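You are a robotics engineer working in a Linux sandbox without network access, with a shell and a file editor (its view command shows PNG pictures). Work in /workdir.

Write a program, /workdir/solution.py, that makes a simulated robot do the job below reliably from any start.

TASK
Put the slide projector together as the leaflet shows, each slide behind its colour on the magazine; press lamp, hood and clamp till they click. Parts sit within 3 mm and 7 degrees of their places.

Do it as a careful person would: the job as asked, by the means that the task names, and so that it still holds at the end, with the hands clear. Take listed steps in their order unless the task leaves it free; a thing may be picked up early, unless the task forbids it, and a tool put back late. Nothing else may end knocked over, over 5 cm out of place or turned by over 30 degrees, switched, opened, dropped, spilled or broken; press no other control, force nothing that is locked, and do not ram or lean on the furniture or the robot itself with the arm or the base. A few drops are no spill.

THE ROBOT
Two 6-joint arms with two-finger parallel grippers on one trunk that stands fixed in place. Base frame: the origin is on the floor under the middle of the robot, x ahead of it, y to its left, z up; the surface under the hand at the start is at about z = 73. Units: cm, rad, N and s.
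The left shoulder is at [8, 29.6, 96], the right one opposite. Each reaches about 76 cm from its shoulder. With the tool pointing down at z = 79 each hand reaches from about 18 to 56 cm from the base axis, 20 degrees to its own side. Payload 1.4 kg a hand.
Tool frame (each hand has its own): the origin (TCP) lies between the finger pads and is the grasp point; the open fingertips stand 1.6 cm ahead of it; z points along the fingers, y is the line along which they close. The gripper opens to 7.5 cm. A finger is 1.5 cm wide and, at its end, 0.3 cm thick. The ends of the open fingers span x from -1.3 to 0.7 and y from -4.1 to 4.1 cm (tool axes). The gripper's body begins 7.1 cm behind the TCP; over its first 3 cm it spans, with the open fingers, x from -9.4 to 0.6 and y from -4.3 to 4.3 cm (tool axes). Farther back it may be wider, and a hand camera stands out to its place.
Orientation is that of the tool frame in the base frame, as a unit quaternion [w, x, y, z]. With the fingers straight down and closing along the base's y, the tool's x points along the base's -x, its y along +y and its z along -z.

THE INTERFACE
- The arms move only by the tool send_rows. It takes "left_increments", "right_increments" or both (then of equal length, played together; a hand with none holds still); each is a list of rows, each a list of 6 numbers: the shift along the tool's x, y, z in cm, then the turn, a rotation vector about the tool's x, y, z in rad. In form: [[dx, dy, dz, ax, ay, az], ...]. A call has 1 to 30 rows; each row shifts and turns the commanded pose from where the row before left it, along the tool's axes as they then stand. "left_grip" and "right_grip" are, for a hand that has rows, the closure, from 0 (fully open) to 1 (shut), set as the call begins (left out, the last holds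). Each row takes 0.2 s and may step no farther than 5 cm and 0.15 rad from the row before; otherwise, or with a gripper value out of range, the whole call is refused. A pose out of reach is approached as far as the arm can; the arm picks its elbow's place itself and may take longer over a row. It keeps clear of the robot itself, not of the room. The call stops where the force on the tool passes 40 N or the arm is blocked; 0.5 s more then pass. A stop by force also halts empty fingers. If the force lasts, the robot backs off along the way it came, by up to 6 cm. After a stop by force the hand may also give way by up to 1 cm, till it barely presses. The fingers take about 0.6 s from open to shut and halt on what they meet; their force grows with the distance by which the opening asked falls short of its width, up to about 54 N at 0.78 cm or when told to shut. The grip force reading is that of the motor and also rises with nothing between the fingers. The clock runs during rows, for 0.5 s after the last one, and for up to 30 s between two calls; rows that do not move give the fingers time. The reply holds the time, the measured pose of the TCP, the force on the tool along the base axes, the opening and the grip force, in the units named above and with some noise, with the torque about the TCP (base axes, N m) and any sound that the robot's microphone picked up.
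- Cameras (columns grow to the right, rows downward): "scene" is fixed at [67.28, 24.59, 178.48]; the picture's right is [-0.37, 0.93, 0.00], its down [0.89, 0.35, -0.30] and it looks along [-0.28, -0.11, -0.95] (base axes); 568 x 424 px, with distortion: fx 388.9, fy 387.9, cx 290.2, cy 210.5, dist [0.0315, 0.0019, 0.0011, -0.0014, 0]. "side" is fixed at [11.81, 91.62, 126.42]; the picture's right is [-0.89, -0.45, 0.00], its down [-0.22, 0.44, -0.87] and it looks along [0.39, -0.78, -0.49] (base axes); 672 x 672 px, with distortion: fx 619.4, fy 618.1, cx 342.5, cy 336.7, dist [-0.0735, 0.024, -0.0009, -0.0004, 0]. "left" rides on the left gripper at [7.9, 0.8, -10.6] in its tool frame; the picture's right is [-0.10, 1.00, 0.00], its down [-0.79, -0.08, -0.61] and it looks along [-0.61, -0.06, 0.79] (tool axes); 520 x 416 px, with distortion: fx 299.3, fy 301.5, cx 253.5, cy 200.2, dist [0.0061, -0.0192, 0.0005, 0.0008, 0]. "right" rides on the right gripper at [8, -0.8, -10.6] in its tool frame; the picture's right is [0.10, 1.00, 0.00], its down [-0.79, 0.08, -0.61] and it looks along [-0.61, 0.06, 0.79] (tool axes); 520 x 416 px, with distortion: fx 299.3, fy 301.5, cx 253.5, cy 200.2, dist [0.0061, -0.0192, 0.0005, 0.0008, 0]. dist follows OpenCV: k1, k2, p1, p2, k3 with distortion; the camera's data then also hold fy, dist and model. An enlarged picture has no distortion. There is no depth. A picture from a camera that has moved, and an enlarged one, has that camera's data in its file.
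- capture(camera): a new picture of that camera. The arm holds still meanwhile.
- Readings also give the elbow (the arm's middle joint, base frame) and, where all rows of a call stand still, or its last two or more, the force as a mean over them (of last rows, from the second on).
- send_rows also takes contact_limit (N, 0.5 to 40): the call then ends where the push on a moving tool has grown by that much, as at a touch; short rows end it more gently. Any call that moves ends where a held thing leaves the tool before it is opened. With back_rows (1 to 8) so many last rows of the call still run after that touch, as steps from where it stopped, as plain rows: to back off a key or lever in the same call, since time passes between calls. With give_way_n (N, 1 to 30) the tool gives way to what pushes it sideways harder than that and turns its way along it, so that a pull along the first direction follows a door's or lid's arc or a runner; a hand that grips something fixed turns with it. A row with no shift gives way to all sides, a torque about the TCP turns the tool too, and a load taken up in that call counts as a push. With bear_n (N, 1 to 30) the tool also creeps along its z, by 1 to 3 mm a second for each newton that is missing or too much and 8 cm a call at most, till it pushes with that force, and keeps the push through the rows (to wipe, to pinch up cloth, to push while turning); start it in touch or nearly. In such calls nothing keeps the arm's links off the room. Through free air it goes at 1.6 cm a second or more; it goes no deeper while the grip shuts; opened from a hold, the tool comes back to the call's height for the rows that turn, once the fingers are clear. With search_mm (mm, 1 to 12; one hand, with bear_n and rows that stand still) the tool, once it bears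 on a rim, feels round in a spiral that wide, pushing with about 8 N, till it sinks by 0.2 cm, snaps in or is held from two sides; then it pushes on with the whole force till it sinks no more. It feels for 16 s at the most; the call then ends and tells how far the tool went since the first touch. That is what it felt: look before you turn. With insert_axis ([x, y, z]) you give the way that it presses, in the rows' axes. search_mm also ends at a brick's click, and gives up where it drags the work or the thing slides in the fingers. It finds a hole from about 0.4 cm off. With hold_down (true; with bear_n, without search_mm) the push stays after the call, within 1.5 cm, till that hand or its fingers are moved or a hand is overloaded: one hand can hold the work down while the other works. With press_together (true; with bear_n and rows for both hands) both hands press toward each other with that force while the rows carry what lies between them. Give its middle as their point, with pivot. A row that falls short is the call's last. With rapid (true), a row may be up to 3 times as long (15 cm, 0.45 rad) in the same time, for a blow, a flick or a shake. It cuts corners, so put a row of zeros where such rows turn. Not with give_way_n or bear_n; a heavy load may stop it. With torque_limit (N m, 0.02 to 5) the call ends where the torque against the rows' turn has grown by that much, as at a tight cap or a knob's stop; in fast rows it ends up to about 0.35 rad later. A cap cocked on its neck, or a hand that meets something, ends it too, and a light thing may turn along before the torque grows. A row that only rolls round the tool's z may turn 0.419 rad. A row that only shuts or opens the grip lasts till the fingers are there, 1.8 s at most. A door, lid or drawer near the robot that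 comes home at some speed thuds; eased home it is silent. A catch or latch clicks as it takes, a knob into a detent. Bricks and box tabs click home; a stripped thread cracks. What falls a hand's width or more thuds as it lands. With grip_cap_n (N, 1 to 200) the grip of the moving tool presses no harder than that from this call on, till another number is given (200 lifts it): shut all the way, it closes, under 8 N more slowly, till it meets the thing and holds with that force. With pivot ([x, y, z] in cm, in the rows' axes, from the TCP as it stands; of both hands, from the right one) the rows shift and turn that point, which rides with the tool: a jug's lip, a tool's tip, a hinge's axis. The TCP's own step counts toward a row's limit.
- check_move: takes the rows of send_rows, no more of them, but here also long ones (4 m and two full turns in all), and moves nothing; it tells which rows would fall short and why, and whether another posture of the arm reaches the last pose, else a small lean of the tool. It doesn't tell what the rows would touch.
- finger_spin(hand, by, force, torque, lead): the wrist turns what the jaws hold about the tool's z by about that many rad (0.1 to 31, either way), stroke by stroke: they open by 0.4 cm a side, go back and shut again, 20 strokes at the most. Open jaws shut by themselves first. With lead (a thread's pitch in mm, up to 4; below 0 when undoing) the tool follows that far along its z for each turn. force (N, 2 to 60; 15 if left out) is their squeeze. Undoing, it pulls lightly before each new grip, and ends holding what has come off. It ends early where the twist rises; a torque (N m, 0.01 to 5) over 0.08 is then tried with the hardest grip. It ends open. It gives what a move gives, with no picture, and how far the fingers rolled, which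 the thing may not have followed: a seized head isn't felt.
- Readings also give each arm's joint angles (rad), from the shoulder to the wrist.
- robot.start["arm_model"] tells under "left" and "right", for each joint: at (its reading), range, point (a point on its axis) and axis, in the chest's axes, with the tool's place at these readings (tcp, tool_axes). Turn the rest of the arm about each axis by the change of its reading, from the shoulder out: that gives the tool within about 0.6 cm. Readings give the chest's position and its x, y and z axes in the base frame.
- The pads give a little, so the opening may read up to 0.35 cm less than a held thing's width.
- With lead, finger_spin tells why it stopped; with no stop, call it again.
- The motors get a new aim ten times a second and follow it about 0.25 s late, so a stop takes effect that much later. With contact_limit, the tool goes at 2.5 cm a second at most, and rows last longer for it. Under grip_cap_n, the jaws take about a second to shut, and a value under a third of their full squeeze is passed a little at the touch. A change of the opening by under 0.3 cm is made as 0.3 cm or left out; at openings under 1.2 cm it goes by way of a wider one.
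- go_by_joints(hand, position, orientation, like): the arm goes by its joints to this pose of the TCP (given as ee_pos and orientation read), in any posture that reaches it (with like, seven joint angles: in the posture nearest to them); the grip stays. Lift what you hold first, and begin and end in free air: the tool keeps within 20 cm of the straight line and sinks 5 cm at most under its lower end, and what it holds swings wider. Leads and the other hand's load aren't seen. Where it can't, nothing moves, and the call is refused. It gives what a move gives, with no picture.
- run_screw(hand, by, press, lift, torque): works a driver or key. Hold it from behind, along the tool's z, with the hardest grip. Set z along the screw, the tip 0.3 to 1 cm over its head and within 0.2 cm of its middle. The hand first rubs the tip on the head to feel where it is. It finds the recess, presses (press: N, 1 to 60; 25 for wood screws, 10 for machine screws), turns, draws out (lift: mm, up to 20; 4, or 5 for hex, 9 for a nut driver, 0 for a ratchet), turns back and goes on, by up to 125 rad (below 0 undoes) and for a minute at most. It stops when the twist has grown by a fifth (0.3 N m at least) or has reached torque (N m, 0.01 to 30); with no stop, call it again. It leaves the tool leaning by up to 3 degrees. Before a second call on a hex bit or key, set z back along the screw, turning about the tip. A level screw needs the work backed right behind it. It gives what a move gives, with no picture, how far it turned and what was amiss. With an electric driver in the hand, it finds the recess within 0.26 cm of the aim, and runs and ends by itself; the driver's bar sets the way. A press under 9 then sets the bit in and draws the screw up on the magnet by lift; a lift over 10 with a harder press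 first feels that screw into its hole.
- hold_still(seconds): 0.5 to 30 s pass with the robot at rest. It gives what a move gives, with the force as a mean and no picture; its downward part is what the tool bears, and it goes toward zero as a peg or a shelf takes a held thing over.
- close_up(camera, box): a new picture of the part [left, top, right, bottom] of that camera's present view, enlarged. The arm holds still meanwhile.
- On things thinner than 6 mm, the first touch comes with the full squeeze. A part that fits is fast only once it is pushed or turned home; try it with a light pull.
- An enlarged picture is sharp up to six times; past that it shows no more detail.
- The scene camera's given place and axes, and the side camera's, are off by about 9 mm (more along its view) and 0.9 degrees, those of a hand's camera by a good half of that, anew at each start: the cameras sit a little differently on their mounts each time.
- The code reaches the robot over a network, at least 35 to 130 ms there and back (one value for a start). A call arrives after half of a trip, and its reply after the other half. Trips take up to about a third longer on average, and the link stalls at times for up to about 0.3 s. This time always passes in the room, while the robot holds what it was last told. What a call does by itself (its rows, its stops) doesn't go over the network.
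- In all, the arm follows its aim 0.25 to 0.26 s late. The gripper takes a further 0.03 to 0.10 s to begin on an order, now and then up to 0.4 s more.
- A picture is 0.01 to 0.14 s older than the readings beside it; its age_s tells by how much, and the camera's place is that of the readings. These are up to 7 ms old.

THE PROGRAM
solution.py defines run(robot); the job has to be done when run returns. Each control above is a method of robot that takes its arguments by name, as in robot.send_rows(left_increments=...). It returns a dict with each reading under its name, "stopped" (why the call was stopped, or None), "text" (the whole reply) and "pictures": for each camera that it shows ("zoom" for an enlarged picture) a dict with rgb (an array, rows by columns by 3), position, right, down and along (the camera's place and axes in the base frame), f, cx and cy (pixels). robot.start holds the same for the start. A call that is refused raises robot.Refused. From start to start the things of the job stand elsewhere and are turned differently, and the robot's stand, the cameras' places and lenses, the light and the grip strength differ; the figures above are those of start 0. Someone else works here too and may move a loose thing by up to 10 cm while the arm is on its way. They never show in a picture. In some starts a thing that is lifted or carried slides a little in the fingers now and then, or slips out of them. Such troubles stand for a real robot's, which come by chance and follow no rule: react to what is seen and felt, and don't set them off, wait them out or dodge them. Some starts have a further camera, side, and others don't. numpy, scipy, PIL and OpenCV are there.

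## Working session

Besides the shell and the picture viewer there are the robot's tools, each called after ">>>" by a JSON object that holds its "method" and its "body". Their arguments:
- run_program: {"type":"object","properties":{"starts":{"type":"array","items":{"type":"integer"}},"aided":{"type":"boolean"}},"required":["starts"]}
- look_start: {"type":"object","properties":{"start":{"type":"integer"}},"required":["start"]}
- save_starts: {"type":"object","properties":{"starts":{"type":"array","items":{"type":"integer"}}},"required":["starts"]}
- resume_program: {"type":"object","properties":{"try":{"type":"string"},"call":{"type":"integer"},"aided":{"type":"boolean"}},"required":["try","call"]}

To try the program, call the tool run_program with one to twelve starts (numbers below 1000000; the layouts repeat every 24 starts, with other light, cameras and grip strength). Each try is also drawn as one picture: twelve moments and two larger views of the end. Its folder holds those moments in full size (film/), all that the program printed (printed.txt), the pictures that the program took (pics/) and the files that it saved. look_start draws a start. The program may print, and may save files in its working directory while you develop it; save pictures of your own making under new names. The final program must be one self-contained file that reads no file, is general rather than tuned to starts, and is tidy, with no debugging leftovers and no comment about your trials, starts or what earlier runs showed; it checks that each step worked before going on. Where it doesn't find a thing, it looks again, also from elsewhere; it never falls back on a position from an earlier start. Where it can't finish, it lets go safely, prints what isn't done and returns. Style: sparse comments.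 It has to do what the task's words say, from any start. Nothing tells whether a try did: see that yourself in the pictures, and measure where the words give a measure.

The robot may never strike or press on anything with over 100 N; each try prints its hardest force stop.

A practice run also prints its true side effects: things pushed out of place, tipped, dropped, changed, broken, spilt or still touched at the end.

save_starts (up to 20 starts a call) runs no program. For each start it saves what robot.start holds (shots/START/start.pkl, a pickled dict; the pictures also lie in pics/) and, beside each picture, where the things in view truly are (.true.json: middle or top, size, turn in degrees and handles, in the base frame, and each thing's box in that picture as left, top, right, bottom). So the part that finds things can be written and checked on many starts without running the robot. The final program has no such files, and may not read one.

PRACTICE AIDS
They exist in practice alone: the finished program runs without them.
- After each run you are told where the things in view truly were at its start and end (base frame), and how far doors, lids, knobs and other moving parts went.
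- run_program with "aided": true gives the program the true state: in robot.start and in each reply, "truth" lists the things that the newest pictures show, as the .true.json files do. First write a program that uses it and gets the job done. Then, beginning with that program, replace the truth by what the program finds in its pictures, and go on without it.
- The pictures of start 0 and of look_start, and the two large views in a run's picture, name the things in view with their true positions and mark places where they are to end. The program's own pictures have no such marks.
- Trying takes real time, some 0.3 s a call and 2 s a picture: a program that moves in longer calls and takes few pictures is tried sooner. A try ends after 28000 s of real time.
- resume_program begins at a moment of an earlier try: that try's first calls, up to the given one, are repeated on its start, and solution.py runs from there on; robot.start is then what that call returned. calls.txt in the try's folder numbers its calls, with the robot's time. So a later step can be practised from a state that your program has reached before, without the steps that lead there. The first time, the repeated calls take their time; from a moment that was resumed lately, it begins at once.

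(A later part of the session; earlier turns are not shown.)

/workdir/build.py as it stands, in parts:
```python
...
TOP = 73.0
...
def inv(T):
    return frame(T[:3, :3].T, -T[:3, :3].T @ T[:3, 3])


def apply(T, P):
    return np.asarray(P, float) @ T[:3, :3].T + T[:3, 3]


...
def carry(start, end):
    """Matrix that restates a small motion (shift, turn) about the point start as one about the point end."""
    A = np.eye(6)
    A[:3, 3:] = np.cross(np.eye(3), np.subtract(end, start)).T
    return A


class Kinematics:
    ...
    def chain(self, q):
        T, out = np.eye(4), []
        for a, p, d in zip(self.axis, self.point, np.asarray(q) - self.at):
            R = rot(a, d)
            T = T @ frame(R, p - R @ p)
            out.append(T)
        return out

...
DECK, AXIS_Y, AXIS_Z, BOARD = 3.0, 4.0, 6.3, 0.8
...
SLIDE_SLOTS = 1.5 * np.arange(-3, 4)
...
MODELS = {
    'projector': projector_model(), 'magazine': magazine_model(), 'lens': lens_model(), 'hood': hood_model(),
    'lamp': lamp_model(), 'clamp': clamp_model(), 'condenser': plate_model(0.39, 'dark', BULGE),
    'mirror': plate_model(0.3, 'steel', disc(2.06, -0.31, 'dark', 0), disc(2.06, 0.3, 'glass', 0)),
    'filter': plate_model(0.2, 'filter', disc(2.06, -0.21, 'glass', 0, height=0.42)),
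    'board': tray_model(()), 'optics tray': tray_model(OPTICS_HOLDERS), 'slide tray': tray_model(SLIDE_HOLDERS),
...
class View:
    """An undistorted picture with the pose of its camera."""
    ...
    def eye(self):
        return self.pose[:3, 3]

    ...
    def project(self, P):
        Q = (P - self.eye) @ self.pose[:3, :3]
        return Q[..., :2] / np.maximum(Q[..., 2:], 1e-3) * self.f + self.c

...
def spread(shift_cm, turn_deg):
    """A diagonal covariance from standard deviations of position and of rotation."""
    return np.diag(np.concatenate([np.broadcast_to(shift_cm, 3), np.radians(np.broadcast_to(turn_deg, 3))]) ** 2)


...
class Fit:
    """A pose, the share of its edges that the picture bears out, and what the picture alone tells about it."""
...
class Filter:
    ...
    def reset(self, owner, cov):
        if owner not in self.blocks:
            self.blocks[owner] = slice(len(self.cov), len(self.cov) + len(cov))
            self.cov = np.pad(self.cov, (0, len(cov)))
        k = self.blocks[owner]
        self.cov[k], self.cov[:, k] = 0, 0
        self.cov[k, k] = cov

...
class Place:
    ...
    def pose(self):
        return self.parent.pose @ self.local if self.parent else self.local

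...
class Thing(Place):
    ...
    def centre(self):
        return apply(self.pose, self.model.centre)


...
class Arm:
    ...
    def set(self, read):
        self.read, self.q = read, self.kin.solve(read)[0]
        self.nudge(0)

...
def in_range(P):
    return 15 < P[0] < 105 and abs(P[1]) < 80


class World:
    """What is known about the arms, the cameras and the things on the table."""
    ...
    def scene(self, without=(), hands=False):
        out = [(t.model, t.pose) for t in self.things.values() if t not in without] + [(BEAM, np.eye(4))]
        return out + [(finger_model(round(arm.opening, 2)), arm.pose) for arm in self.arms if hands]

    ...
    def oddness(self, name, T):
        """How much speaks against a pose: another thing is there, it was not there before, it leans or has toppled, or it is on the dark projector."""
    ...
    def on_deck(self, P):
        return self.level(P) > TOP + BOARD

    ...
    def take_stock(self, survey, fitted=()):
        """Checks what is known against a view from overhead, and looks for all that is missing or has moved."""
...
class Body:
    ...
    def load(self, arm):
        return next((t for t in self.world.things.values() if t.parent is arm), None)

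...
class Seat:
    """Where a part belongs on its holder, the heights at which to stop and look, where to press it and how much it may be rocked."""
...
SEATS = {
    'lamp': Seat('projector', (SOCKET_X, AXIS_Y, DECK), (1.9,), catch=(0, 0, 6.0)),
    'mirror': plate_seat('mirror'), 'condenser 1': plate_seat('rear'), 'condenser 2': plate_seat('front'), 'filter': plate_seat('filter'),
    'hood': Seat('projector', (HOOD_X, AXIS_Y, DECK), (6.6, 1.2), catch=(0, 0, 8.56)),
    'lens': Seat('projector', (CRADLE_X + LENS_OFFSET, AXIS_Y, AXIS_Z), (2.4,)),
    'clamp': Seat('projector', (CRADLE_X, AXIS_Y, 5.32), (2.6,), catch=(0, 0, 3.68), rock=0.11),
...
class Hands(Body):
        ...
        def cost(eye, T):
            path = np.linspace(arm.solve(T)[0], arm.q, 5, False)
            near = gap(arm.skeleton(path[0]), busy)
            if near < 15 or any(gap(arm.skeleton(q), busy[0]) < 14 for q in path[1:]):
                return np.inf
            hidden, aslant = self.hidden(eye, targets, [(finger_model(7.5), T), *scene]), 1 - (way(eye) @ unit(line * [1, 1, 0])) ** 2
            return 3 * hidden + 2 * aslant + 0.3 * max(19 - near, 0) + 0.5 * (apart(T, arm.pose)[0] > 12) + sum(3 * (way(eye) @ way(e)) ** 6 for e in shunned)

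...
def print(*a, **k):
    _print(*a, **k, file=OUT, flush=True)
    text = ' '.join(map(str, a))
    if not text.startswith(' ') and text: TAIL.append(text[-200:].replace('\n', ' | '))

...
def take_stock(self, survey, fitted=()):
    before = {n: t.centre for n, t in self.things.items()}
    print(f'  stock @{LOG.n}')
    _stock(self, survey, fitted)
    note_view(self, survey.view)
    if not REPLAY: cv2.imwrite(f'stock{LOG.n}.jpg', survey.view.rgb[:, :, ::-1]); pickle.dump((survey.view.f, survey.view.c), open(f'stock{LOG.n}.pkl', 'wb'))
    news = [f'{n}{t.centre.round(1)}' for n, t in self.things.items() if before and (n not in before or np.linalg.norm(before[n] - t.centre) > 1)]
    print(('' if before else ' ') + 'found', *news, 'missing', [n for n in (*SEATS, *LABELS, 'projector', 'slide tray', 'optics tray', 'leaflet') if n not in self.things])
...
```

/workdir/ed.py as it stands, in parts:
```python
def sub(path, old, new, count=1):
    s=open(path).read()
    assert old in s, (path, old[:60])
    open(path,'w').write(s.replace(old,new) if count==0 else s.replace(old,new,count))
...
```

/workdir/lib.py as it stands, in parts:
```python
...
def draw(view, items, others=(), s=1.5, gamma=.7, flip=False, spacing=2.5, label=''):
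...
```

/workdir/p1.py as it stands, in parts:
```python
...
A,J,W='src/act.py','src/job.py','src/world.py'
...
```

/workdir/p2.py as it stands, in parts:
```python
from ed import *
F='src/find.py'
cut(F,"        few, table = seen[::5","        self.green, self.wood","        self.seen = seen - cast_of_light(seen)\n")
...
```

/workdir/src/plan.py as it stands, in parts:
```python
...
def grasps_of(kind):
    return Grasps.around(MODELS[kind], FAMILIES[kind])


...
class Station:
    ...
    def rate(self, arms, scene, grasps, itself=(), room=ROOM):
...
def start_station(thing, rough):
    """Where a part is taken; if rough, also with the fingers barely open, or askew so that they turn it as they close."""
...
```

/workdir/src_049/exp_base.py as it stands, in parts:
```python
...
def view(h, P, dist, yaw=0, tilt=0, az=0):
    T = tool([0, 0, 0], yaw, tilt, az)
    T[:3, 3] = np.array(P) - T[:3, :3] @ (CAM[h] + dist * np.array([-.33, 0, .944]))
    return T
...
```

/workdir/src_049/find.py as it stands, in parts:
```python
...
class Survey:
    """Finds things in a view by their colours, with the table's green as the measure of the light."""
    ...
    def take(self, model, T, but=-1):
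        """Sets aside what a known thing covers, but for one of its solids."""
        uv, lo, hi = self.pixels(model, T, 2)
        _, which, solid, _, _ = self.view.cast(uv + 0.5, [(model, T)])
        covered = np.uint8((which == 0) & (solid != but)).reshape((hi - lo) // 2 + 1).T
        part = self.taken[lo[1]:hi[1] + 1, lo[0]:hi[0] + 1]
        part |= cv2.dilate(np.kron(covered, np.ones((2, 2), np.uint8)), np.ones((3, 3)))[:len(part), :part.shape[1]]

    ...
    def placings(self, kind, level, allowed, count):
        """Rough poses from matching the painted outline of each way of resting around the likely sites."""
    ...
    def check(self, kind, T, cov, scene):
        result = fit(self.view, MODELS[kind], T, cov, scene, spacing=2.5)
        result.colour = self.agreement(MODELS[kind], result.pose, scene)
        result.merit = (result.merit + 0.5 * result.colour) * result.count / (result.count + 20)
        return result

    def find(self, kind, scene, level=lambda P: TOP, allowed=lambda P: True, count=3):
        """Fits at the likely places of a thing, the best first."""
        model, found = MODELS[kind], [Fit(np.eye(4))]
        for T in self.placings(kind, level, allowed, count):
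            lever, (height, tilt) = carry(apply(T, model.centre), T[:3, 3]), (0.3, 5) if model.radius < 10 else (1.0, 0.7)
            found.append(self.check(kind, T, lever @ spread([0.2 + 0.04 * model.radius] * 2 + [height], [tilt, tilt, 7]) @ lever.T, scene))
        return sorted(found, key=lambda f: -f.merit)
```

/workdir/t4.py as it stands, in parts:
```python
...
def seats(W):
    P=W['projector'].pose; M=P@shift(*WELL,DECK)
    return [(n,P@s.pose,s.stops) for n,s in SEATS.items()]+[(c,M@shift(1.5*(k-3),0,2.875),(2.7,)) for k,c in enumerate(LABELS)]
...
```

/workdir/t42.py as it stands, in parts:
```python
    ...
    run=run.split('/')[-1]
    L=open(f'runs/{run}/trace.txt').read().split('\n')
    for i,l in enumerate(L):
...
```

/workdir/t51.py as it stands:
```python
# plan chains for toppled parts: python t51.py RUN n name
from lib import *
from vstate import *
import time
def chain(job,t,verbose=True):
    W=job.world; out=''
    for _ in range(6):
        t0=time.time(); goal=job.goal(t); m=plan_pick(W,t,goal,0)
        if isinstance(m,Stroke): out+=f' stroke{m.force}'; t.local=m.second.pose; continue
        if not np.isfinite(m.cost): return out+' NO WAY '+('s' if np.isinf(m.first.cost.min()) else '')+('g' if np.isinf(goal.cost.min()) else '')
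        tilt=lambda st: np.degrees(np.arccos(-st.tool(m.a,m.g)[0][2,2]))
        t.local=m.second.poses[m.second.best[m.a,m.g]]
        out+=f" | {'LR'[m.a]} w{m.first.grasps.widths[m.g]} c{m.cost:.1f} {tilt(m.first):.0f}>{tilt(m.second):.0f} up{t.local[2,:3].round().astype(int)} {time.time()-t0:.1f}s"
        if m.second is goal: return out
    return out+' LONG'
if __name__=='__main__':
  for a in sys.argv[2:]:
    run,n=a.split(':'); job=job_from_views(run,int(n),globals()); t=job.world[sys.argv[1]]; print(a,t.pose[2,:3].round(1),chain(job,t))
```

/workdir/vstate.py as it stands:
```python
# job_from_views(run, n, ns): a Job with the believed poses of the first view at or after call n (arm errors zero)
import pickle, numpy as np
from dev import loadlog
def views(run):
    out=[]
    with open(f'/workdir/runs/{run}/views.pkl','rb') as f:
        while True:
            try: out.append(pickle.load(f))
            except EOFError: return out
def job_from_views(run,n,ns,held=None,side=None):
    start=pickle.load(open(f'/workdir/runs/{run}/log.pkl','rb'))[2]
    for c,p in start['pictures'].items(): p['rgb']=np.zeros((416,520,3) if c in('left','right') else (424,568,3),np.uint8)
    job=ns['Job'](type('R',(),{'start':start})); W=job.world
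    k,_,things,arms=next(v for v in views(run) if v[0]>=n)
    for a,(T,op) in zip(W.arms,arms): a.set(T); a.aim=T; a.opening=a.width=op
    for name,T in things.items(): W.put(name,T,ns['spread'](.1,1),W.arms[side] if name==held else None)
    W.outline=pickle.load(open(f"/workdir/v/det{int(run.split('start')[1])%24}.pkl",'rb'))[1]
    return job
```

```bash
cd /workdir && export OMP_NUM_THREADS=1 OPENBLAS_NUM_THREADS=1 && cat > t59.py <<'E'
from lib import *
from vstate import *
from t51 import chain
job=job_from_views('051_start5',1011,globals()); W=job.world; t=W['red']
job.seats['red']=Seat('magazine',(SLIDE_SLOTS[1],0,2.875),(2.7,))
for n,x in W.things.items(): print(n,x.centre.round(1),x.pose[:3,0].round(2),x.pose[:3,2].round(2))
print((inv(W['optics tray'].pose)@t.pose).round(2))
goal=job.goal(t); sc=W.scene([t]); g=grasps_of('red')
goal.rate(W.arms,sc,g); print('goal',goal.cost.min(1),np.isfinite(goal.cost).sum(1))
st=start_station(t,False).rate(W.arms,sc,g,[(t.model,t.pose)]); print('start',st.cost.min(1),np.isfinite(st.cost).sum(1))
print((inv(W['magazine'].pose)@W['green'].pose).round(2)); print(SLIDE_SLOTS)
E
python t59.py; sed -n 1160,1262p runs/051_start5/trace.txt | grep -v plan_haul | grep -v '^    @' | cut -c1-170 | head -70
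```

```text
projector [49.6  5.8 77.8] [ 0.05 -1.    0.  ] [-0.  0.  1.]
slide tray [ 57.8 -21.2  74.7] [ 0.01 -1.    0.  ] [-0.  0.  1.]
optics tray [58.3 35.3 74.1] [ 0.02 -1.   -0.  ] [-0. -0.  1.]
orange [ 47.3 -15.3  76.3] [ 0.01 -1.    0.  ] [-0.  0.  1.]
yellow [ 47.3 -18.3  76.3] [ 0.01 -1.    0.  ] [-0.  0.  1.]
green [44.7  9.1 78.9] [ 0.05 -1.   -0.  ] [-0.01 -0.    1.  ]
blue [ 47.3 -24.3  76.3] [ 0.01 -1.    0.  ] [-0.  0.  1.]
purple [ 47.3 -27.3  76.3] [ 0.01 -1.    0.  ] [-0.  0.  1.]
white [ 47.4 -30.3  76.3] [ 0.01 -1.    0.  ] [-0.  0.  1.]
leaflet [88.7  2.5 86.3] [1.   0.08 0.  ] [-0. -0.  1.]
lamp [53.2 14.  79. ] [ 0.98  0.22 -0.01] [0.01 0.02 1.  ]
mirror [53.1 16.9 79.3] [ 0.05 -1.    0.  ] [-0.01  0.    1.  ]
condenser 1 [53.4 10.9 79.2] [ 0.05 -1.    0.02] [-0.    0.02  1.  ]
condenser 2 [53.6  6.6 79.3] [ 0.04 -1.   -0.  ] [-1.   -0.04  0.  ]
filter [53.5  8.7 79.3] [-0.05  1.    0.  ] [ 0. -0.  1.]
hood [53.3 11.7 80.3] [ 0.05 -1.   -0.01] [ 0.   -0.01  1.  ]
lens [54.1 -3.  79.3] [ 0.04 -1.    0.  ] [-0.17 -0.    0.98]
clamp [54.  -2.4 80.2] [-0.04  1.   -0.02] [0.   0.02 1.  ]
magazine [44.9  3.8 77.3] [ 0.05 -1.    0.  ] [0. 0. 1.]
red [47.9 27.5 76.3] [ 0.02 -1.    0.01] [ 1.    0.02 -0.  ]
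[[  1.     0.01  -0.     7.57]
 [  0.    -0.     1.   -10.52]
 [  0.01  -1.    -0.     3.34]
 [  0.     0.     0.     1.  ]]
goal [0.    0.103] [276 256]
start [0.027   inf] [293   0]
[[ 1.    0.    0.   -4.57]
 [-0.    1.   -0.01  0.07]
 [-0.    0.01  1.    2.83]
 [ 0.    0.    0.    1.  ]]
[-4.5 -3.  -1.5  0.   1.5  3.   4.5]
  plan_pick R g=222 w=0.30 cost=-0.08 skew=0 tilts 23>22  0.2s
  close_on (call 836)
    #837 t=1765.5 r n=18 [45.1, -12.59, 81.19] F[0.3, 0.6, -0.7] op=1.19/0.1 
    #839 t=1770.6 r n=21 [45.63, -12.45, 78.38] F[0.2, 0.2, 0.0] op=1.19/0.0 
    #840 t=1772.3 r n=2 [45.59, -12.43, 78.39] F[-0.6, -0.4, 0.3] op=0.25/32.7 
    #841 t=1773.5 r n=3 [45.44, -12.47, 80.27] F[0.5, 0.1, -1.3] op=0.25/33.0 
    #843 t=1775.8 r n=8 [45.44, -12.51, 88.91] F[-1.5, -1.2, -1.3] op=0.25/33.3 
    #844 t=1776.6 r n=1 [45.67, -12.5, 89.6] F[-3.3, -0.5, 0.0] op=0.25/32.0 
 drop red [ 47. -12.  87.] [-0. -0.  1.] 844
    #845 t=1777.8 r n=2 [45.66, -12.45, 89.63] F[0.9, -0.5, -0.5] op=2.23/0.1  heard: thud
    #846 t=1780.0 r n=8 [45.75, -12.47, 89.83] F[-2.8, -1.1, -0.6] op=2.23/0.1 
 dropped
    #847 t=1784.5 l n=19 [14.65, 61.13, 101.72] F[-0.3, -1.0, -0.4] op=7.49/0.1 
    #848 t=1789.5 r n=22 [14.44, -59.81, 101.27] F[-0.1, 0.1, 1.0] op=2.23/0.2 
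  stock @856
  *slide tra 0.73/492/c1 d=0.01,0.0
  *optics tr 0.71/500/c0 d=0.00,0.0
  *projector 0.65/472/c5 d=0.26,0.3
found red[ 46.2 -12.   76.3] missing []
  in_seat False [19.6   2.63  2.74] [16.59  0.46  0.23]
  plan_pick R g=691 w=0.30 cost=0.94 skew=0 tilts 23>22  0.2s
  approach (call 856)
  plan_pick R g=691 w=0.30 cost=0.94 skew=0 tilts 23>22  0.2s
    #857 t=1797.7 r n=22 [43.52, -12.37, 86.62] F[0.3, -0.2, -0.4] op=4.03/0.0 
    #859 t=1802.7 r n=19 [47.21, -15.67, 84.57] F[-0.6, -0.1, -0.1] op=7.49/0.1 
the red is not where it was
  search (call 860)
    #861 t=1806.2 r n=12 [40.19, -19.18, 86.93] F[1.1, 0.7, 0.1] op=7.49/0.0 
  in_seat False [20.58  3.11 44.98] [17.56  1.02 -0.23]
  plan_pick L g=226 w=0.30 cost=4.27 skew=-24 tilts 55>37  4.8s
  approach (call 862)
  plan_pick L g=226 w=0.30 cost=4.27 skew=-24 tilts 55>37  4.9s
    #863 t=1821.2 r n=21 [14.4, -59.75, 101.23] F[-0.6, 0.1, 0.0] op=7.49/0.0 
    #864 t=1827.8 l n=30 [42.03, -13.54, 88.58] F[-1.2, 2.6, -0.5] op=4.0/0.0 
    #865 t=1828.9 l n=2 [40.86, -14.77, 88.46] F[-0.6, 1.0, -0.7] op=4.0/0.2 
    #866 t=1831.8 l n=11 [34.18, -11.29, 89.7] F[0.5, 0.8, 0.3] op=7.49/0.1 
  plan_pick L g=232 w=0.30 cost=6.60 skew=-48 tilts 48>60  2.0s
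  close_on (call 867)
    #868 t=1837.6 l n=13 [42.26, -14.44, 89.91] F[-1.0, 1.3, 0.6] op=6.52/0.1 
    #869 t=1842.2 l n=20 [43.61, -14.41, 82.14] F[0.3, 0.4, -0.7] op=6.52/0.0 
    #871 t=1847.8 l n=23 [44.94, -14.73, 80.04] F[-0.8, 0.9, -0.5] op=6.52/0.1 
    #872 t=1851.9 l n=2 [45.11, -14.55, 80.31] F[0.4, 0.8, -0.1] op=0.22/32.0 
    #873 t=1853.3 l n=4 [45.07, -14.37, 81.95] F[-0.4, 0.2, -0.1] op=0.22/31.4 
    #874 t=1855.5 l n=8 [45.1, -14.13, 90.28] F[-0.4, 0.9, -1.8] op=0.22/31.6 
  plan_place L g=0 w=0.22 cost=0.73 skew=0 tilts 0>60  0.2s
  set_in (call 875)
    #876 t=1860.1 l n=17 [42.69, 6.61, 90.1] F[-0.1, -0.8, 1.2] op=0.22/32.0 
  post_witness (call 876)
    #877 t=1865.6 r n=23 [50.16, -12.72, 99.38] F[-0.3, -0.3, 0.0] op=7.49/0.0 
  witness ok
    #880 t=1868.3 l n=5 [42.8, 6.5, 86.16] F[0.2, 1.2, 0.0] op=0.22/32.2 
    #881 t=1872.1 l n=16 [42.68, 6.6, 84.73] F[-0.5, -0.9, -0.6] op=0.22/32.1 
    #884 t=1876.7 l n=14 [42.54, 6.47, 84.77] F[-1.1, 0.2, -0.2] op=0.22/31.9 
    #885 t=1880.5 l n=16 [43.06, 6.32, 83.9] F[-1.6, 0.3, 3.0] op=0.22/31.7 
    feel left [ 0.55 -0.19  1.14]
    #886 t=1884.3 l n=16 [42.68, 6.24, 83.88] F[1.2, -0.3, 2.8] op=0.22/31.8 
    bear [ 0.13 -0.26 -0.11] [-0.9 -0.5 -0.1]
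    #887 t=1888.5 l n=18 [43.26, 6.25, 83.85] F[-1.6, 0.4, 4.5] op=0.22/31.1 
    feel left [ 0.76 -0.28  1.43]
    #888 t=1892.3 l n=16 [42.67, 6.25, 83.88] F[0.3, -0.1, 2.7] op=0.22/31.7 
    bear [ 0.12 -0.26 -0.08] [-1.1 -0.5 -0.3]
    #889 t=1896.7 l n=19 [42.54, 6.5, 84.76] F[1.5, -2.0, -0.1] op=0.22/31.5 
    #892 t=1901.2 l n=14 [42.6, 6.55, 84.77] F[-0.1, 0.1, 0.8] op=0.22/31.9 
    #893 t=1904.6 l n=14 [42.45, 6.38, 84.77] F[0.2, -1.1, -2.3] op=0.22/32.1 
    #894 t=1908.0 l n=14 [42.54, 6.47, 84.76] F[-0.2, 0.8, 0.9] op=0.22/32.2 
    #895 t=1911.8 l n=16 [43.0, 6.31, 83.89] F[-1.1, 0.5, 2.8] op=0.22/32.3 
    feel left [ 0.56 -0.2   1.12]
    #896 t=1915.6 l n=16 [42.69, 6.22, 83.86] F[0.5, -0.4, 2.7] op=0.22/31.9 
    bear [ 0.21 -0.28 -0.11] [-0.8 -0.6 -0.2]
    #897 t=1919.8 l n=18 [43.18, 6.23, 83.82] F[-1.1, 0.6, 4.6] op=0.22/32.1 
```

```bash
cd /workdir && export OMP_NUM_THREADS=1 OPENBLAS_NUM_THREADS=1 && cat >> t59.py <<'E'
print((st.cost+goal.cost).min(1))
for a in (0,1):
    k=np.isfinite(st.cost[a])&(g.widths<1); print('start',a,sorted(set(np.degrees(np.arctan2(g.poses[k,1,2],g.poses[k,2,2])).round().astype(int))))
    k=np.isfinite(goal.cost[a])&(g.widths<1); print('goal',a,sorted(set(np.degrees(np.arctan2(g.poses[k,1,2],g.poses[k,2,2])).round().astype(int))))
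print(chain(job,t))
E
python t59.py | tail -7 | sed 's/np.int64//g'; sed -n 1240,1262p runs/051_start5/trace.txt | grep -v plan_haul | grep -v '^    @' | cut -c1-170 | head -30
```

```text
[-4.5 -3.  -1.5  0.   1.5  3.   4.5]
[inf inf]
start 0 [(30), (38), (45), (53), (60), (68), (75), (83), (90), (98)]
goal 0 [(-180), (-172), (-165), (-158), (-150), (-143), (-135), (-128), (-120), (-112), (-68), (-60), (-52), (-45), (-37), (-30), (-23), (-15), (-7), (0), (8), (15), (22), (30), (38), (45), (53), (60), (68), (113), (120), (128), (135), (142), (150), (158), (165), (172)]
start 1 []
goal 1 [(-165), (-158), (-150), (-143), (-135), (-128), (-120), (-112), (-68), (-60), (-52), (-45), (-37), (-30), (-23), (-15), (15), (22), (30), (38), (45), (53), (60), (68), (113), (120), (128), (135), (142), (150), (158), (165)]
 | L w0.3 c6.9 37>52 up[ 0  0 -1] 7.2s
    #896 t=1915.6 l n=16 [42.69, 6.22, 83.86] F[0.5, -0.4, 2.7] op=0.22/31.9 
    bear [ 0.21 -0.28 -0.11] [-0.8 -0.6 -0.2]
    #897 t=1919.8 l n=18 [43.18, 6.23, 83.82] F[-1.1, 0.6, 4.6] op=0.22/32.1 
    feel left [ 0.75 -0.29  1.42]
    #898 t=1923.6 l n=16 [42.72, 6.2, 83.85] F[0.9, -0.1, 3.0] op=0.22/31.9 
    bear [ 0.24 -0.31 -0.08] [-1.  -0.6 -0.4]
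    #899 t=1928.0 l n=19 [42.47, 6.4, 84.77] F[-0.1, -0.1, 0.0] op=0.22/32.1 
the red has slid in the fingers
    #902 t=1930.1 l n=1 [42.48, 6.4, 84.76] F[-1.3, 0.1, -0.4] op=0.22/31.9 
    #903 t=1932.5 l n=9 [42.41, 6.45, 91.47] F[0.1, 0.2, 0.2] op=0.22/32.0 
  plan_place L g=0 w=0.22 cost=0.50 skew=0 tilts 0>7 via [47.9  27.55 76.27] up [-0. -1.  0.] 4.5s
  set_in (call 904)
    #905 t=1941.3 l n=16 [50.42, 27.41, 90.61] F[0.4, 0.2, -0.2] op=0.22/31.8 
  post_witness (call 905)
  witness ok
    #908 t=1944.2 l n=6 [50.48, 27.42, 83.02] F[0.4, 0.6, 0.3] op=0.22/32.0 
    #909 t=1948.0 l n=16 [50.41, 27.47, 81.77] F[0.3, -0.7, 0.6] op=0.22/31.7 
```

```bash
cd /workdir && grep -v plan_haul runs/051_start5/trace.txt | grep -v 'cost=inf' | grep -v '^    [@#fb]' | awk '/== blue/{f=1} f' | grep -v '^  \*' | cut -c1-140 | head -24; ls runs/051_start5/stock*.jpg | sed 's/.*stock//; s/.jpg//' | sort -n | tr '\n' ' '; echo; grep -v plan_haul runs/051_start0/trace.txt | grep -v 'cost=inf' | grep -v '^    [@#fb]' | awk '/== red/{f=1} f' | grep -v '^  \*' | cut -c1-140 | head -30
```

```text
 == blue (call 1136, t=2558.1)
  in_seat False [28.96  2.61  2.46] [28.94  1.07  0.24]
  plan_pick R g=414 w=0.30 cost=0.24 skew=0 tilts 23>22  0.3s
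  approach (call 1136)
  plan_pick R g=414 w=0.30 cost=0.24 skew=0 tilts 23>22  0.2s
  plan_pick R g=414 w=0.30 cost=-0.23 skew=0 tilts 23>22  0.2s
  close_on (call 1138)
 drop blue [46. -9. 89.] [-0. -0.  1.] 1146
 dropped
  stock @1157
found missing ['blue', 'white']
  stock @1165
found missing ['blue', 'white']
  search (call 1165)
GAVE UP the blue is nowhere to be seen 1205
  finish (call 1205)
 == yellow (call 1207, t=2680.6)
  in_seat False [21.49  2.61  2.46] [22.95  1.32  0.25]
  plan_pick R g=220 w=0.30 cost=0.19 skew=0 tilts 15>15  0.3s
  approach (call 1207)
  plan_pick R g=220 w=0.30 cost=0.19 skew=0 tilts 15>15  0.2s
  plan_pick R g=220 w=0.30 cost=-0.31 skew=0 tilts 15>15  0.2s
  close_on (call 1209)
 drop yellow [ 47. -19.  86.] [ 0. -0.  1.] 1217
10 53 94 191 199 249 302 386 434 603 653 677 701 713 780 856 931 942 953 961 978 998 1009 1020 1031 1042 1053 1064 1085 1093 1157 1165 1228 1658 1675 
 == red (call 873, t=1784.2)
  in_seat False [18.89  2.6   0.64] [15.82  1.6   0.26]
  plan_pick L g=216 w=0.30 cost=0.31 skew=0 tilts 0>0  0.4s
  approach (call 873)
  plan_pick L g=216 w=0.30 cost=0.31 skew=0 tilts 0>0  0.2s
  plan_pick L g=216 w=0.30 cost=-0.19 skew=0 tilts 0>0  0.3s
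  close_on (call 876)
 drop red [37. -3. 85.] [ 0. -0.  1.] 884
 dropped
  stock @897
found missing ['clamp', 'red']
  stock @907
found missing ['clamp', 'red']
  search (call 907)
GAVE UP the red is nowhere to be seen 947
  finish (call 947)
 == white (call 949, t=1901.6)
  in_seat False [35.36  2.6   0.6 ] [33.82  1.75  0.27]
  plan_pick R g=416 w=0.30 cost=0.36 skew=0 tilts 30>30  0.4s
  approach (call 949)
  plan_pick R g=416 w=0.30 cost=0.36 skew=0 tilts 30>30  0.3s
  plan_pick R g=416 w=0.30 cost=-0.13 skew=0 tilts 30>30  0.3s
  close_on (call 952)
 drop white [ 37. -22.  87.] [-0.  0.  1.] 961
 dropped
  stock @974
found white[ 51.3 -16.6  73.8] missing ['clamp', 'red']
  in_seat False [33.89  5.09 95.47] [28.52 15.73 -2.19]
  plan stroke R [-4.   -6.93  0.  ] F=5.5 tilt 0 cost=3.14 16.9s
  approach (call 974)
```

```bash
cd /workdir && export OMP_NUM_THREADS=1 OPENBLAS_NUM_THREADS=1 && cat > t60.py <<'E'
# crops of stock pictures round given points: RUN:n:x,y
from lib import *
from vstate import *
ims=[]
for a in sys.argv[1:]:
    run,n,p=a.split(':'); n=int(n); pose=next(v for v in views(run) if v[0]==n)[1]
    f,c=pickle.load(open(f'runs/{run}/stock{n}.pkl','rb')); im=cv2.imread(f'runs/{run}/stock{n}.jpg'); view=View(dict(rgb=im[:,:,::-1],f=f,cx=c[0],cy=c[1]),pose)
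    c0=view.project(np.array([*map(float,p.split(',')),75])).astype(int); R=130
    ims.append(cv2.resize(np.pad(im,((R,R),(R,R),(0,0)))[c0[1]:c0[1]+2*R,c0[0]:c0[0]+2*R],(400,400)))
cv2.imwrite('v/a.png',np.hstack(ims))
E
python t60.py 051_start5:1157:46,-9.7 051_start0:897:37.7,-0.7 051_start5:1157:45,5
```

```text
(no output)
```

View /workdir/v/a.png

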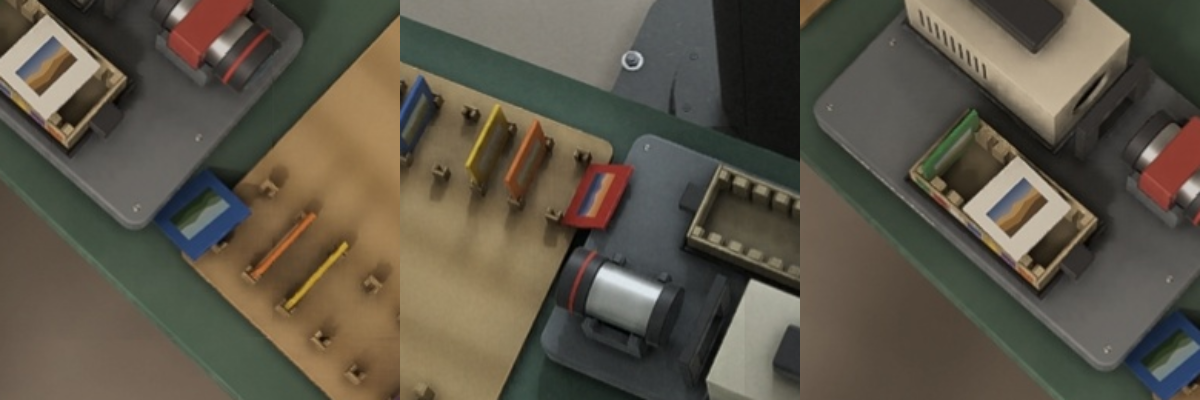

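```bash
cd /workdir && sed -n '/^class Fit/,$p' src/see.py
```

```text
class Fit:
    """A pose, the share of its edges that the picture bears out, and what the picture alone tells about it."""

    def __init__(self, pose, support=0.0, count=0, info=np.zeros((6, 6)), pull=np.zeros(6), cost=0.0):
        self.pose, self.support, self.count, self.info, self.pull, self.cost = pose, support, count, info, pull, cost
        self.merit, self.colour = support - 0.004 * cost, 0.0
        self.good = count >= 25 and support > 0.39 + 6 / count and cost < 30
        self.fair = self.good or (count >= 25 and support > 0.31 + 5 / count and cost < 8)
        self.false = count > 100 and support < 0.25


def difference(T, start):
    return np.concatenate([T[:3, 3] - start[:3, 3], rotvec(T[:3, :3] @ start[:3, :3].T)])


def settle(view, edges, now, T, prior, width):
    """One robust step from the pose now toward the nearest edges, narrowing as it goes."""
    P, uv, normal = edges.place(view, now)
    J, offset, delta = jacobian(view, P, normal, now[:3, 3]), difference(now, T), np.zeros(6)
    place, height = peaks(edges.profiles(view, uv, normal, int(2.5 * width) + 1), 4)
    weight = edges.weight * min(0.5, 60 / edges.weight.sum())
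    for width in np.geomspace(width, 1.0, 7):
        found, trust = nearest(place, height, J @ delta, width)
        w = weight * trust / width
        info = (J.T * w) @ J
        delta = np.linalg.solve(info + prior, (J.T * w) @ found - prior @ offset)
    support = edges.weight @ nearest(place, height, J @ delta, 1.3)[1] / edges.weight.sum()
    pull = prior @ (offset + delta)
    return Fit(moved(now, delta), support, len(J), info, pull, pull @ (offset + delta))


def fit(view, model, T, cov, others=(), riders=(), start=None, spacing=4.0):
    """Pose of a model from its edges in a view, given a guess T and that guess's covariance."""
    prior, start = np.linalg.inv(cov), T if start is None else start
    edges_at = lambda P: Edges(view, model, P, [*others, *((m, P @ local) for m, local in riders)], spacing)
    edges = edges_at(start)
    if len(edges.index) < 12:
        return Fit(T)
    deltas, cell = guesses(view, edges, start, cov)
    found = [settle(view, edges, moved(start, delta), T, prior, 1.3 * cell) for delta in [np.zeros(6), *deltas]]
    found = sorted(found, key=lambda f: -f.merit)[:3]
    best = max((settle(view, edges, f.pose, T, prior, 3.0) for f in found), key=lambda f: f.merit)
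    for _ in range(3):
        edges, before = edges_at(best.pose), best.pose
        if len(edges.index) < 12:
            return Fit(T)
        best = settle(view, edges, before, T, prior, 2.2)
        if np.abs(edges.place(view, best.pose)[1] - edges.place(view, before)[1]).max() < 1.0:
            break
    return best


def stitch(wide, tiles):
    """One picture made of enlarged parts of a fixed camera's view, with the plain picture filling the gaps."""
    f, size = tiles[0]['f'], np.array(tiles[0]['rgb'].shape[1::-1])
    centres = np.array([[t['cx'], t['cy']] for t in tiles])
    c = centres.max(0)
    shape = tuple((c - centres.min(0) + size).astype(int).tolist())
    own = np.array([[wide['f'], 0, wide['cx']], [0, wide.get('fy', wide['f']), wide['cy']], [0, 0, 1]])
    maps = cv2.initUndistortRectifyMap(own, np.array(wide.get('dist', np.zeros(5))), None, np.array([[f, 0, c[0]], [0, f, c[1]], [0, 0, 1]]), shape, cv2.CV_32FC1)
    rgb = cv2.remap(wide['rgb'], *maps, cv2.INTER_LINEAR, borderMode=cv2.BORDER_REPLICATE)
    plain = rgb.copy()
    for tile, centre in zip(tiles, centres):
        k = f / tile['f']
        A = np.column_stack([k * np.eye(2), c - k * centre])
        same = cv2.warpAffine(plain, A, tuple(size.tolist()), flags=cv2.WARP_INVERSE_MAP, borderMode=cv2.BORDER_REPLICATE)
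        gain = np.median((same[::4, ::4] + 0.5) / (tile['rgb'][::4, ::4] + 0.5), axis=(0, 1))
        cv2.warpAffine(np.clip(tile['rgb'] * gain, 0, 255).astype(np.uint8), A, shape, rgb, cv2.INTER_LINEAR, cv2.BORDER_TRANSPARENT)
    return dict(rgb=rgb, f=f, cx=c[0], cy=c[1])
```

```bash
cd /workdir && export OMP_NUM_THREADS=1 OPENBLAS_NUM_THREADS=1 && cp -r src src_052 && python - <<'E'
from ed import *
sub('src/find.py','''    def find(self, kind, scene, level=lambda P: TOP, allowed=lambda P: True, count=3):
        """Fits at the likely places of a thing, the best first."""
        model, found = MODELS[kind], [Fit(np.eye(4))]
        for T in self.placings(kind, level, allowed, count):
            lever, (height, tilt) = carry(apply(T, model.centre), T[:3, 3]), (0.3, 5) if model.radius < 10 else (1.0, 0.7)
            found.append(self.check(kind, T, lever @ spread([0.2 + 0.04 * model.radius] * 2 + [height], [tilt, tilt, 7]) @ lever.T, scene))
        return sorted(found, key=lambda f: -f.merit)''','''    def refit(self, kind, T, shifts, angles, scene):
        lever = carry(apply(T, MODELS[kind].centre), T[:3, 3])
        return self.check(kind, T, lever @ spread(shifts, angles) @ lever.T, scene)

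    def find(self, kind, scene, level=lambda P: TOP, allowed=lambda P: True, count=3):
        """Fits at the likely places of a thing, the best first."""
        aside, (height, tilt) = 0.2 + 0.04 * MODELS[kind].radius, (0.3, 5) if MODELS[kind].radius < 10 else (1.0, 0.7)
        found = [self.refit(kind, T, [aside, aside, height], [tilt, tilt, 7], scene) for T in self.placings(kind, level, allowed, count)]
        return sorted([Fit(np.eye(4)), *found], key=lambda f: -f.merit)''')
E
cat > t61.py <<'E'
# tight and loose finds after each drop of run 051
from lib import *
from vstate import *
import time
ims=[]
for run in sys.argv[1:]:
    run,_,only=run.partition(':')
    text=open(f'runs/{run}/trace.txt').read()
    for name,n in re.findall(r'\n drop ([a-z 12]+?) \[.*?stock @(\d+)',text,re.S):
        if only and name not in only.split(','): continue
        n=int(n); job=job_from_views(run,n,globals()); W=job.world; pose=next(v for v in views(run) if v[0]==n)[1]; kind=name.rstrip(' 12')
        W.things.pop(name,None); W.handled={name:0}
        f,c=pickle.load(open(f'runs/{run}/stock{n}.pkl','rb')); S=Survey(View(dict(rgb=cv2.imread(f'runs/{run}/stock{n}.jpg')[:,:,::-1],f=f,cx=c[0],cy=c[1]),pose))
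        for t in W.things.values():
            if 'tray' not in t.name: S.take(t.model,t.pose,0 if t.name=='projector' else -1)
        scene=W.scene([],True); over_deck = lambda P: W.on_deck(P + (S.view.eye - P) * (DECK + 1) / (S.view.eye[2] - TOP))
        F=S.find(kind,scene,W.level,lambda P: in_range(P) and not over_deck(P),4)+S.find(kind,scene,lambda P:TOP+DECK,over_deck,2)
        m=lambda f:f.merit-W.oddness(name,f.pose)
        a=max(F,key=m); t0=time.time(); L=[]
        for r in sorted(F,key=lambda f:-f.merit)[:4]:
            for _ in range(2): r=S.refit(kind,r.pose,[1,1,1.5],15,scene); L.append(r)
        b=max(L,key=m); cen=lambda f:apply(f.pose,MODELS[kind].centre).round(1)
        print(run[9:],name,n,f"tight {m(a):.2f} {cen(a)} up{a.pose[2,:3].round(1)} | loose {m(b):.2f} s{b.support:.2f} {cen(b)} up{b.pose[2,:3].round(1)} {time.time()-t0:.1f}s".replace('  ',' '),flush=True)
        if only:
            im=draw(S.view,[(MODELS[kind],b.pose)],s=1,spacing=1.5); c0=S.view.project(cen(b)).astype(int); R=80
            ims.append(cv2.resize(np.pad(im,((R,R),(R,R),(0,0)))[c0[1]:c0[1]+2*R,c0[0]:c0[0]+2*R],(320,320)))
if ims: cv2.imwrite('v/a.png',np.hstack(ims))
E
python t61.py 051_start5:blue,white,red,yellow 051_start0:red 051_start7:mirror
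```

```text
5 red 856 tight 0.29 [ 45.9 -13.9 76.3] up[0. 0. 1.] | loose 0.29 s0.39 [ 46. -13.9 76.1] up[0. 0. 1.] 0.2s
5 white 1085 tight 0.00 [0. 0. 0.] up[0. 0. 1.] | loose 0.00 s0.00 [0. 0. 0.] up[0. 0. 1.] 0.0s
5 blue 1157 tight 0.31 [ 44.7 -11.8 76.3] up[-0.1 -0.  1. ] | loose 0.36 s0.56 [ 45.2 -10.2 76. ] up[-0.7 -0.2 0.7] 0.1s
5 yellow 1228 tight 0.74 [ 60.2 -17.7 76.3] up[0. 0. 1.] | loose 0.74 s0.57 [ 60. -17.7 76.5] up[0. 0. 1.] 0.3s
0 red 897 tight 0.47 [37.7 -1. 75.6] up[-0.7 0.  0.7] | loose 0.48 s0.64 [37.7 -0.9 75.7] up[-0.7 0.  0.7] 0.2s
7 mirror 129 tight 0.62 [90.4 15.2 75.4] up[-0.  0.2 1. ] | loose 0.68 s0.68 [90.3 15.1 75.3] up[-0.1 0.2 1. ] 0.4s
```

View /workdir/v/a.png

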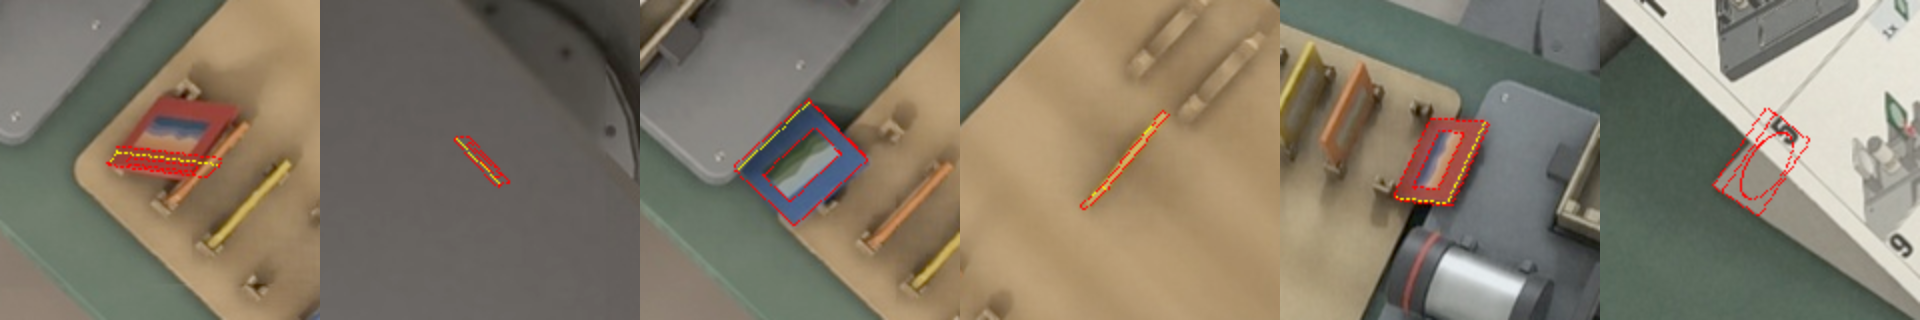

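```bash
cd /workdir && export OMP_NUM_THREADS=1 OPENBLAS_NUM_THREADS=1 && cat d2.py && grep -n "stock" -A12 src/debug.py | head -50
```

```text
DROP = [*SEATS, *LABELS[::2]]
_deliver = Job.deliver
def deliver(self, thing):
    if thing.name in DROP:
        DROP.remove(thing.name)
        arm, rng = thing.parent, np.random.default_rng(int(self.robot.start['pictures']['scene']['rgb'].sum()) + len(DROP))
        seat = self.seats[thing.name]; goal = self.world[seat.holder].pose @ seat.pose
        far = rng.random() < 0.35
        for k in range(200):
            T = raised(arm.pose, (goal[:3, 3] - thing.pose[:3, 3]) * [1, 1, 0] * rng.uniform(0, 0.9) * far + rng.uniform(-1, 1, 3) * [0.6, 0.6, 3 + k / 20])
            if np.isfinite(ease(arm, T[None], 0)[0]) and self.room(arm, [T], min(arm.opening + 2, 7.5))[0] > 1.4:
                with suppress(NoWay):
                    self.travel(arm, T); break
        print(' drop', thing.name, thing.centre.round(), thing.pose[2, :3].round(1), LOG.n)
        self.grip(arm, min(arm.opening + 2, 7.5)); self.send(arm, shaken(arm, [arm.aim] * 8, [4] * 7 + [0])); self.world.forget(thing)
        raise Trouble(' dropped')
    return _deliver(self, thing)
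Job.deliver = deliver
_fit = Job.fit_parts
GAVE_UP = set()
def fit_parts(self):
    while True:
        self.done |= GAVE_UP
        try: return _fit(self)
        except Stuck as e:
            name = next(name for name in self.seats if name not in self.done)
            print('GAVE UP', e, LOG.n); GAVE_UP.add(name); self.finish()
            if name == 'magazine': raise
Job.fit_parts = fit_parts
TRIES = 14
_run2 = run
def run(robot):
    global _print
    say, _print = _print, lambda *a, **k: say(*a, **k) if 'file' in k else None
    _run2(robot)
    say(*[t for t in TAIL if t.startswith(('GAVE', 'Traceback', 'cpu')) or 'Error' in t], sep='\n')
65:_stock = World.take_stock
66:def take_stock(self, survey, fitted=()):
67-    before = {n: t.centre for n, t in self.things.items()}
68:    print(f'  stock @{LOG.n}')
69:    _stock(self, survey, fitted)
70-    note_view(self, survey.view)
71:    if not REPLAY: cv2.imwrite(f'stock{LOG.n}.jpg', survey.view.rgb[:, :, ::-1]); pickle.dump((survey.view.f, survey.view.c), open(f'stock{LOG.n}.pkl', 'wb'))
72-    news = [f'{n}{t.centre.round(1)}' for n, t in self.things.items() if before and (n not in before or np.linalg.norm(before[n] - t.centre) > 1)]
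73-    print(('' if before else ' ') + 'found', *news, 'missing', [n for n in (*SEATS, *LABELS, 'projector', 'slide tray', 'optics tray', 'leaflet') if n not in self.things])
74:World.take_stock = take_stock
75-def shown(plan):
76-    def wrapper(world, thing, *a):
77-        t = time.process_time(); m = plan(world, thing, *a)
78-        tilt = lambda st: np.degrees(np.arccos(-st.tool(m.a, m.g)[0][2, 2])) if hasattr(st, 'best') and np.isfinite(m.cost) else 0
79-        if isinstance(m, Stroke): print(f'  plan stroke {"LR"[m.a]} {m.way[-1]} F={m.force} tilt {tilt(m.first):.0f} cost={m.cost:.2f} {time.process_time() - t:.1f}s'); return m
80-        k = m.first.best[m.a, m.g] if hasattr(m.first, 'best') else 0
81-        print(f"  {plan.__name__} {'LR'[m.a]} g={m.g} w={m.first.grasps.widths[m.g]:.2f} cost={m.cost:.2f} skew={np.degrees(m.first.skews[k]):.0f} tilts {tilt(m.first):.0f}>{tilt(m.second):.0f}", '' if not a or m.second is a[0] else f'via {m.second.poses[0][:3, 3]} up {m.second.poses[0][2, :3]}', f'{time.process_time() - t:.1f}s')
82-        return m
83-    return wrapper
84-plan_pick, plan_place, plan_haul = map(shown, (plan_pick, plan_place, plan_haul))
85-for _n in ('approach', 'close_on', 'open_and_leave', 'post_witness', 'set_in', 'search', 'finish'):
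86-    traced(Job, _n, lambda self, *a, _n=_n, **k: f'  {_n} (call {LOG.n})')
```

```bash
cd /workdir && export OMP_NUM_THREADS=1 OPENBLAS_NUM_THREADS=1 && cat > t62.py <<'E'
# take_stock offline after each drop: python t62.py RUN[:names] ...
from lib import *
from vstate import *
import time
ims=[]; _odd=World.oddness; _adopt=World.adopt; got={}
def adopt(self,view,camera,name,result):
    got[name]=(result.merit,_odd(self,name,result.pose),result.pose); return _adopt(self,view,camera,name,result)
World.adopt=adopt
for run in sys.argv[1:]:
    run,_,only=run.partition(':')
    text=open(f'runs/{run}/trace.txt').read()
    for name,n in re.findall(r'\n drop ([a-z 12]+?) \[.*?stock @(\d+)',text,re.S)+re.findall(r'\nthe ([a-z 12]+?) slipped out.*?stock @(\d+)',text,re.S):
        if only and name not in only.split(','): continue
        n=int(n); job=job_from_views(run,n,globals()); W=job.world; pose=next(v for v in views(run) if v[0]==n)[1]; kind=name.rstrip(' 12')
        old=W.things.pop(name,None); W.overhead.local=pose; W.filter.reset(W.overhead,spread(0.05,0.05))
        order=[*SEATS,'green','red','white','blue','yellow','purple','orange']; done=order[:order.index(name)]
        W.handled=set(done+[name]) if isinstance(W.handled,set) else {k:next(v[2][k] for v in views(run) if k in v[2]) for k in done+[name]}
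        f,c=pickle.load(open(f'runs/{run}/stock{n}.pkl','rb')); S=Survey(View(dict(rgb=cv2.imread(f'runs/{run}/stock{n}.jpg')[:,:,::-1],f=f,cx=c[0],cy=c[1]),pose))
        got.clear(); t0=time.time(); W.take_stock(S,done); t=W.things.get(name)
        show=lambda t: f'{t.centre.round(1)} up{t.pose[2,:3].round(1)}' if t else None
        same=t and old and np.linalg.norm(t.centre-old.centre)<0.5
        print(run[9:],name,n,'same' if same else f'was {show(old)} now {show(t)}'.replace('  ',' '),'m%.2f o%.2f'%got[name][:2] if t else '',f'{time.time()-t0:.1f}s',flush=True)
        if t and (only or not same):
            im=draw(S.view,[(MODELS[kind],t.pose)],s=1,spacing=1.5); c0=S.view.project(t.centre).astype(int); R=80
            ims.append(cv2.putText(cv2.resize(np.pad(im,((R,R),(R,R),(0,0)))[c0[1]:c0[1]+2*R,c0[0]:c0[0]+2*R],(240,240)),run[9:]+' '+name,(3,14),0,.5,(0,255,255)))
ims+=[ims[0]*0]*(-len(ims)%6) if ims else []
if ims: cv2.imwrite(os.environ.get('OUT','v/a.png'),np.vstack([np.hstack(ims[k:k+6]) for k in range(0,len(ims),6)]))
E
python t62.py 051_start5:blue,white,red 051_start0:red 051_start7:mirror
```

```text
5 red 856 was [ 46.2 -12.  76.3] up[ 0. -0. 1.] now None  2.9s
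5 white 1085 was None now None  1.2s
5 blue 1157 was None now [ 44.6 -11.8 76.3] up[-0.1 0.  1. ] m0.31 o0.00 1.4s
0 red 897 was None now [37.7 -1. 75.6] up[-0.7 0.  0.7] m0.57 o0.10 1.4s
7 mirror 129 same m0.62 o0.00 2.8s
```

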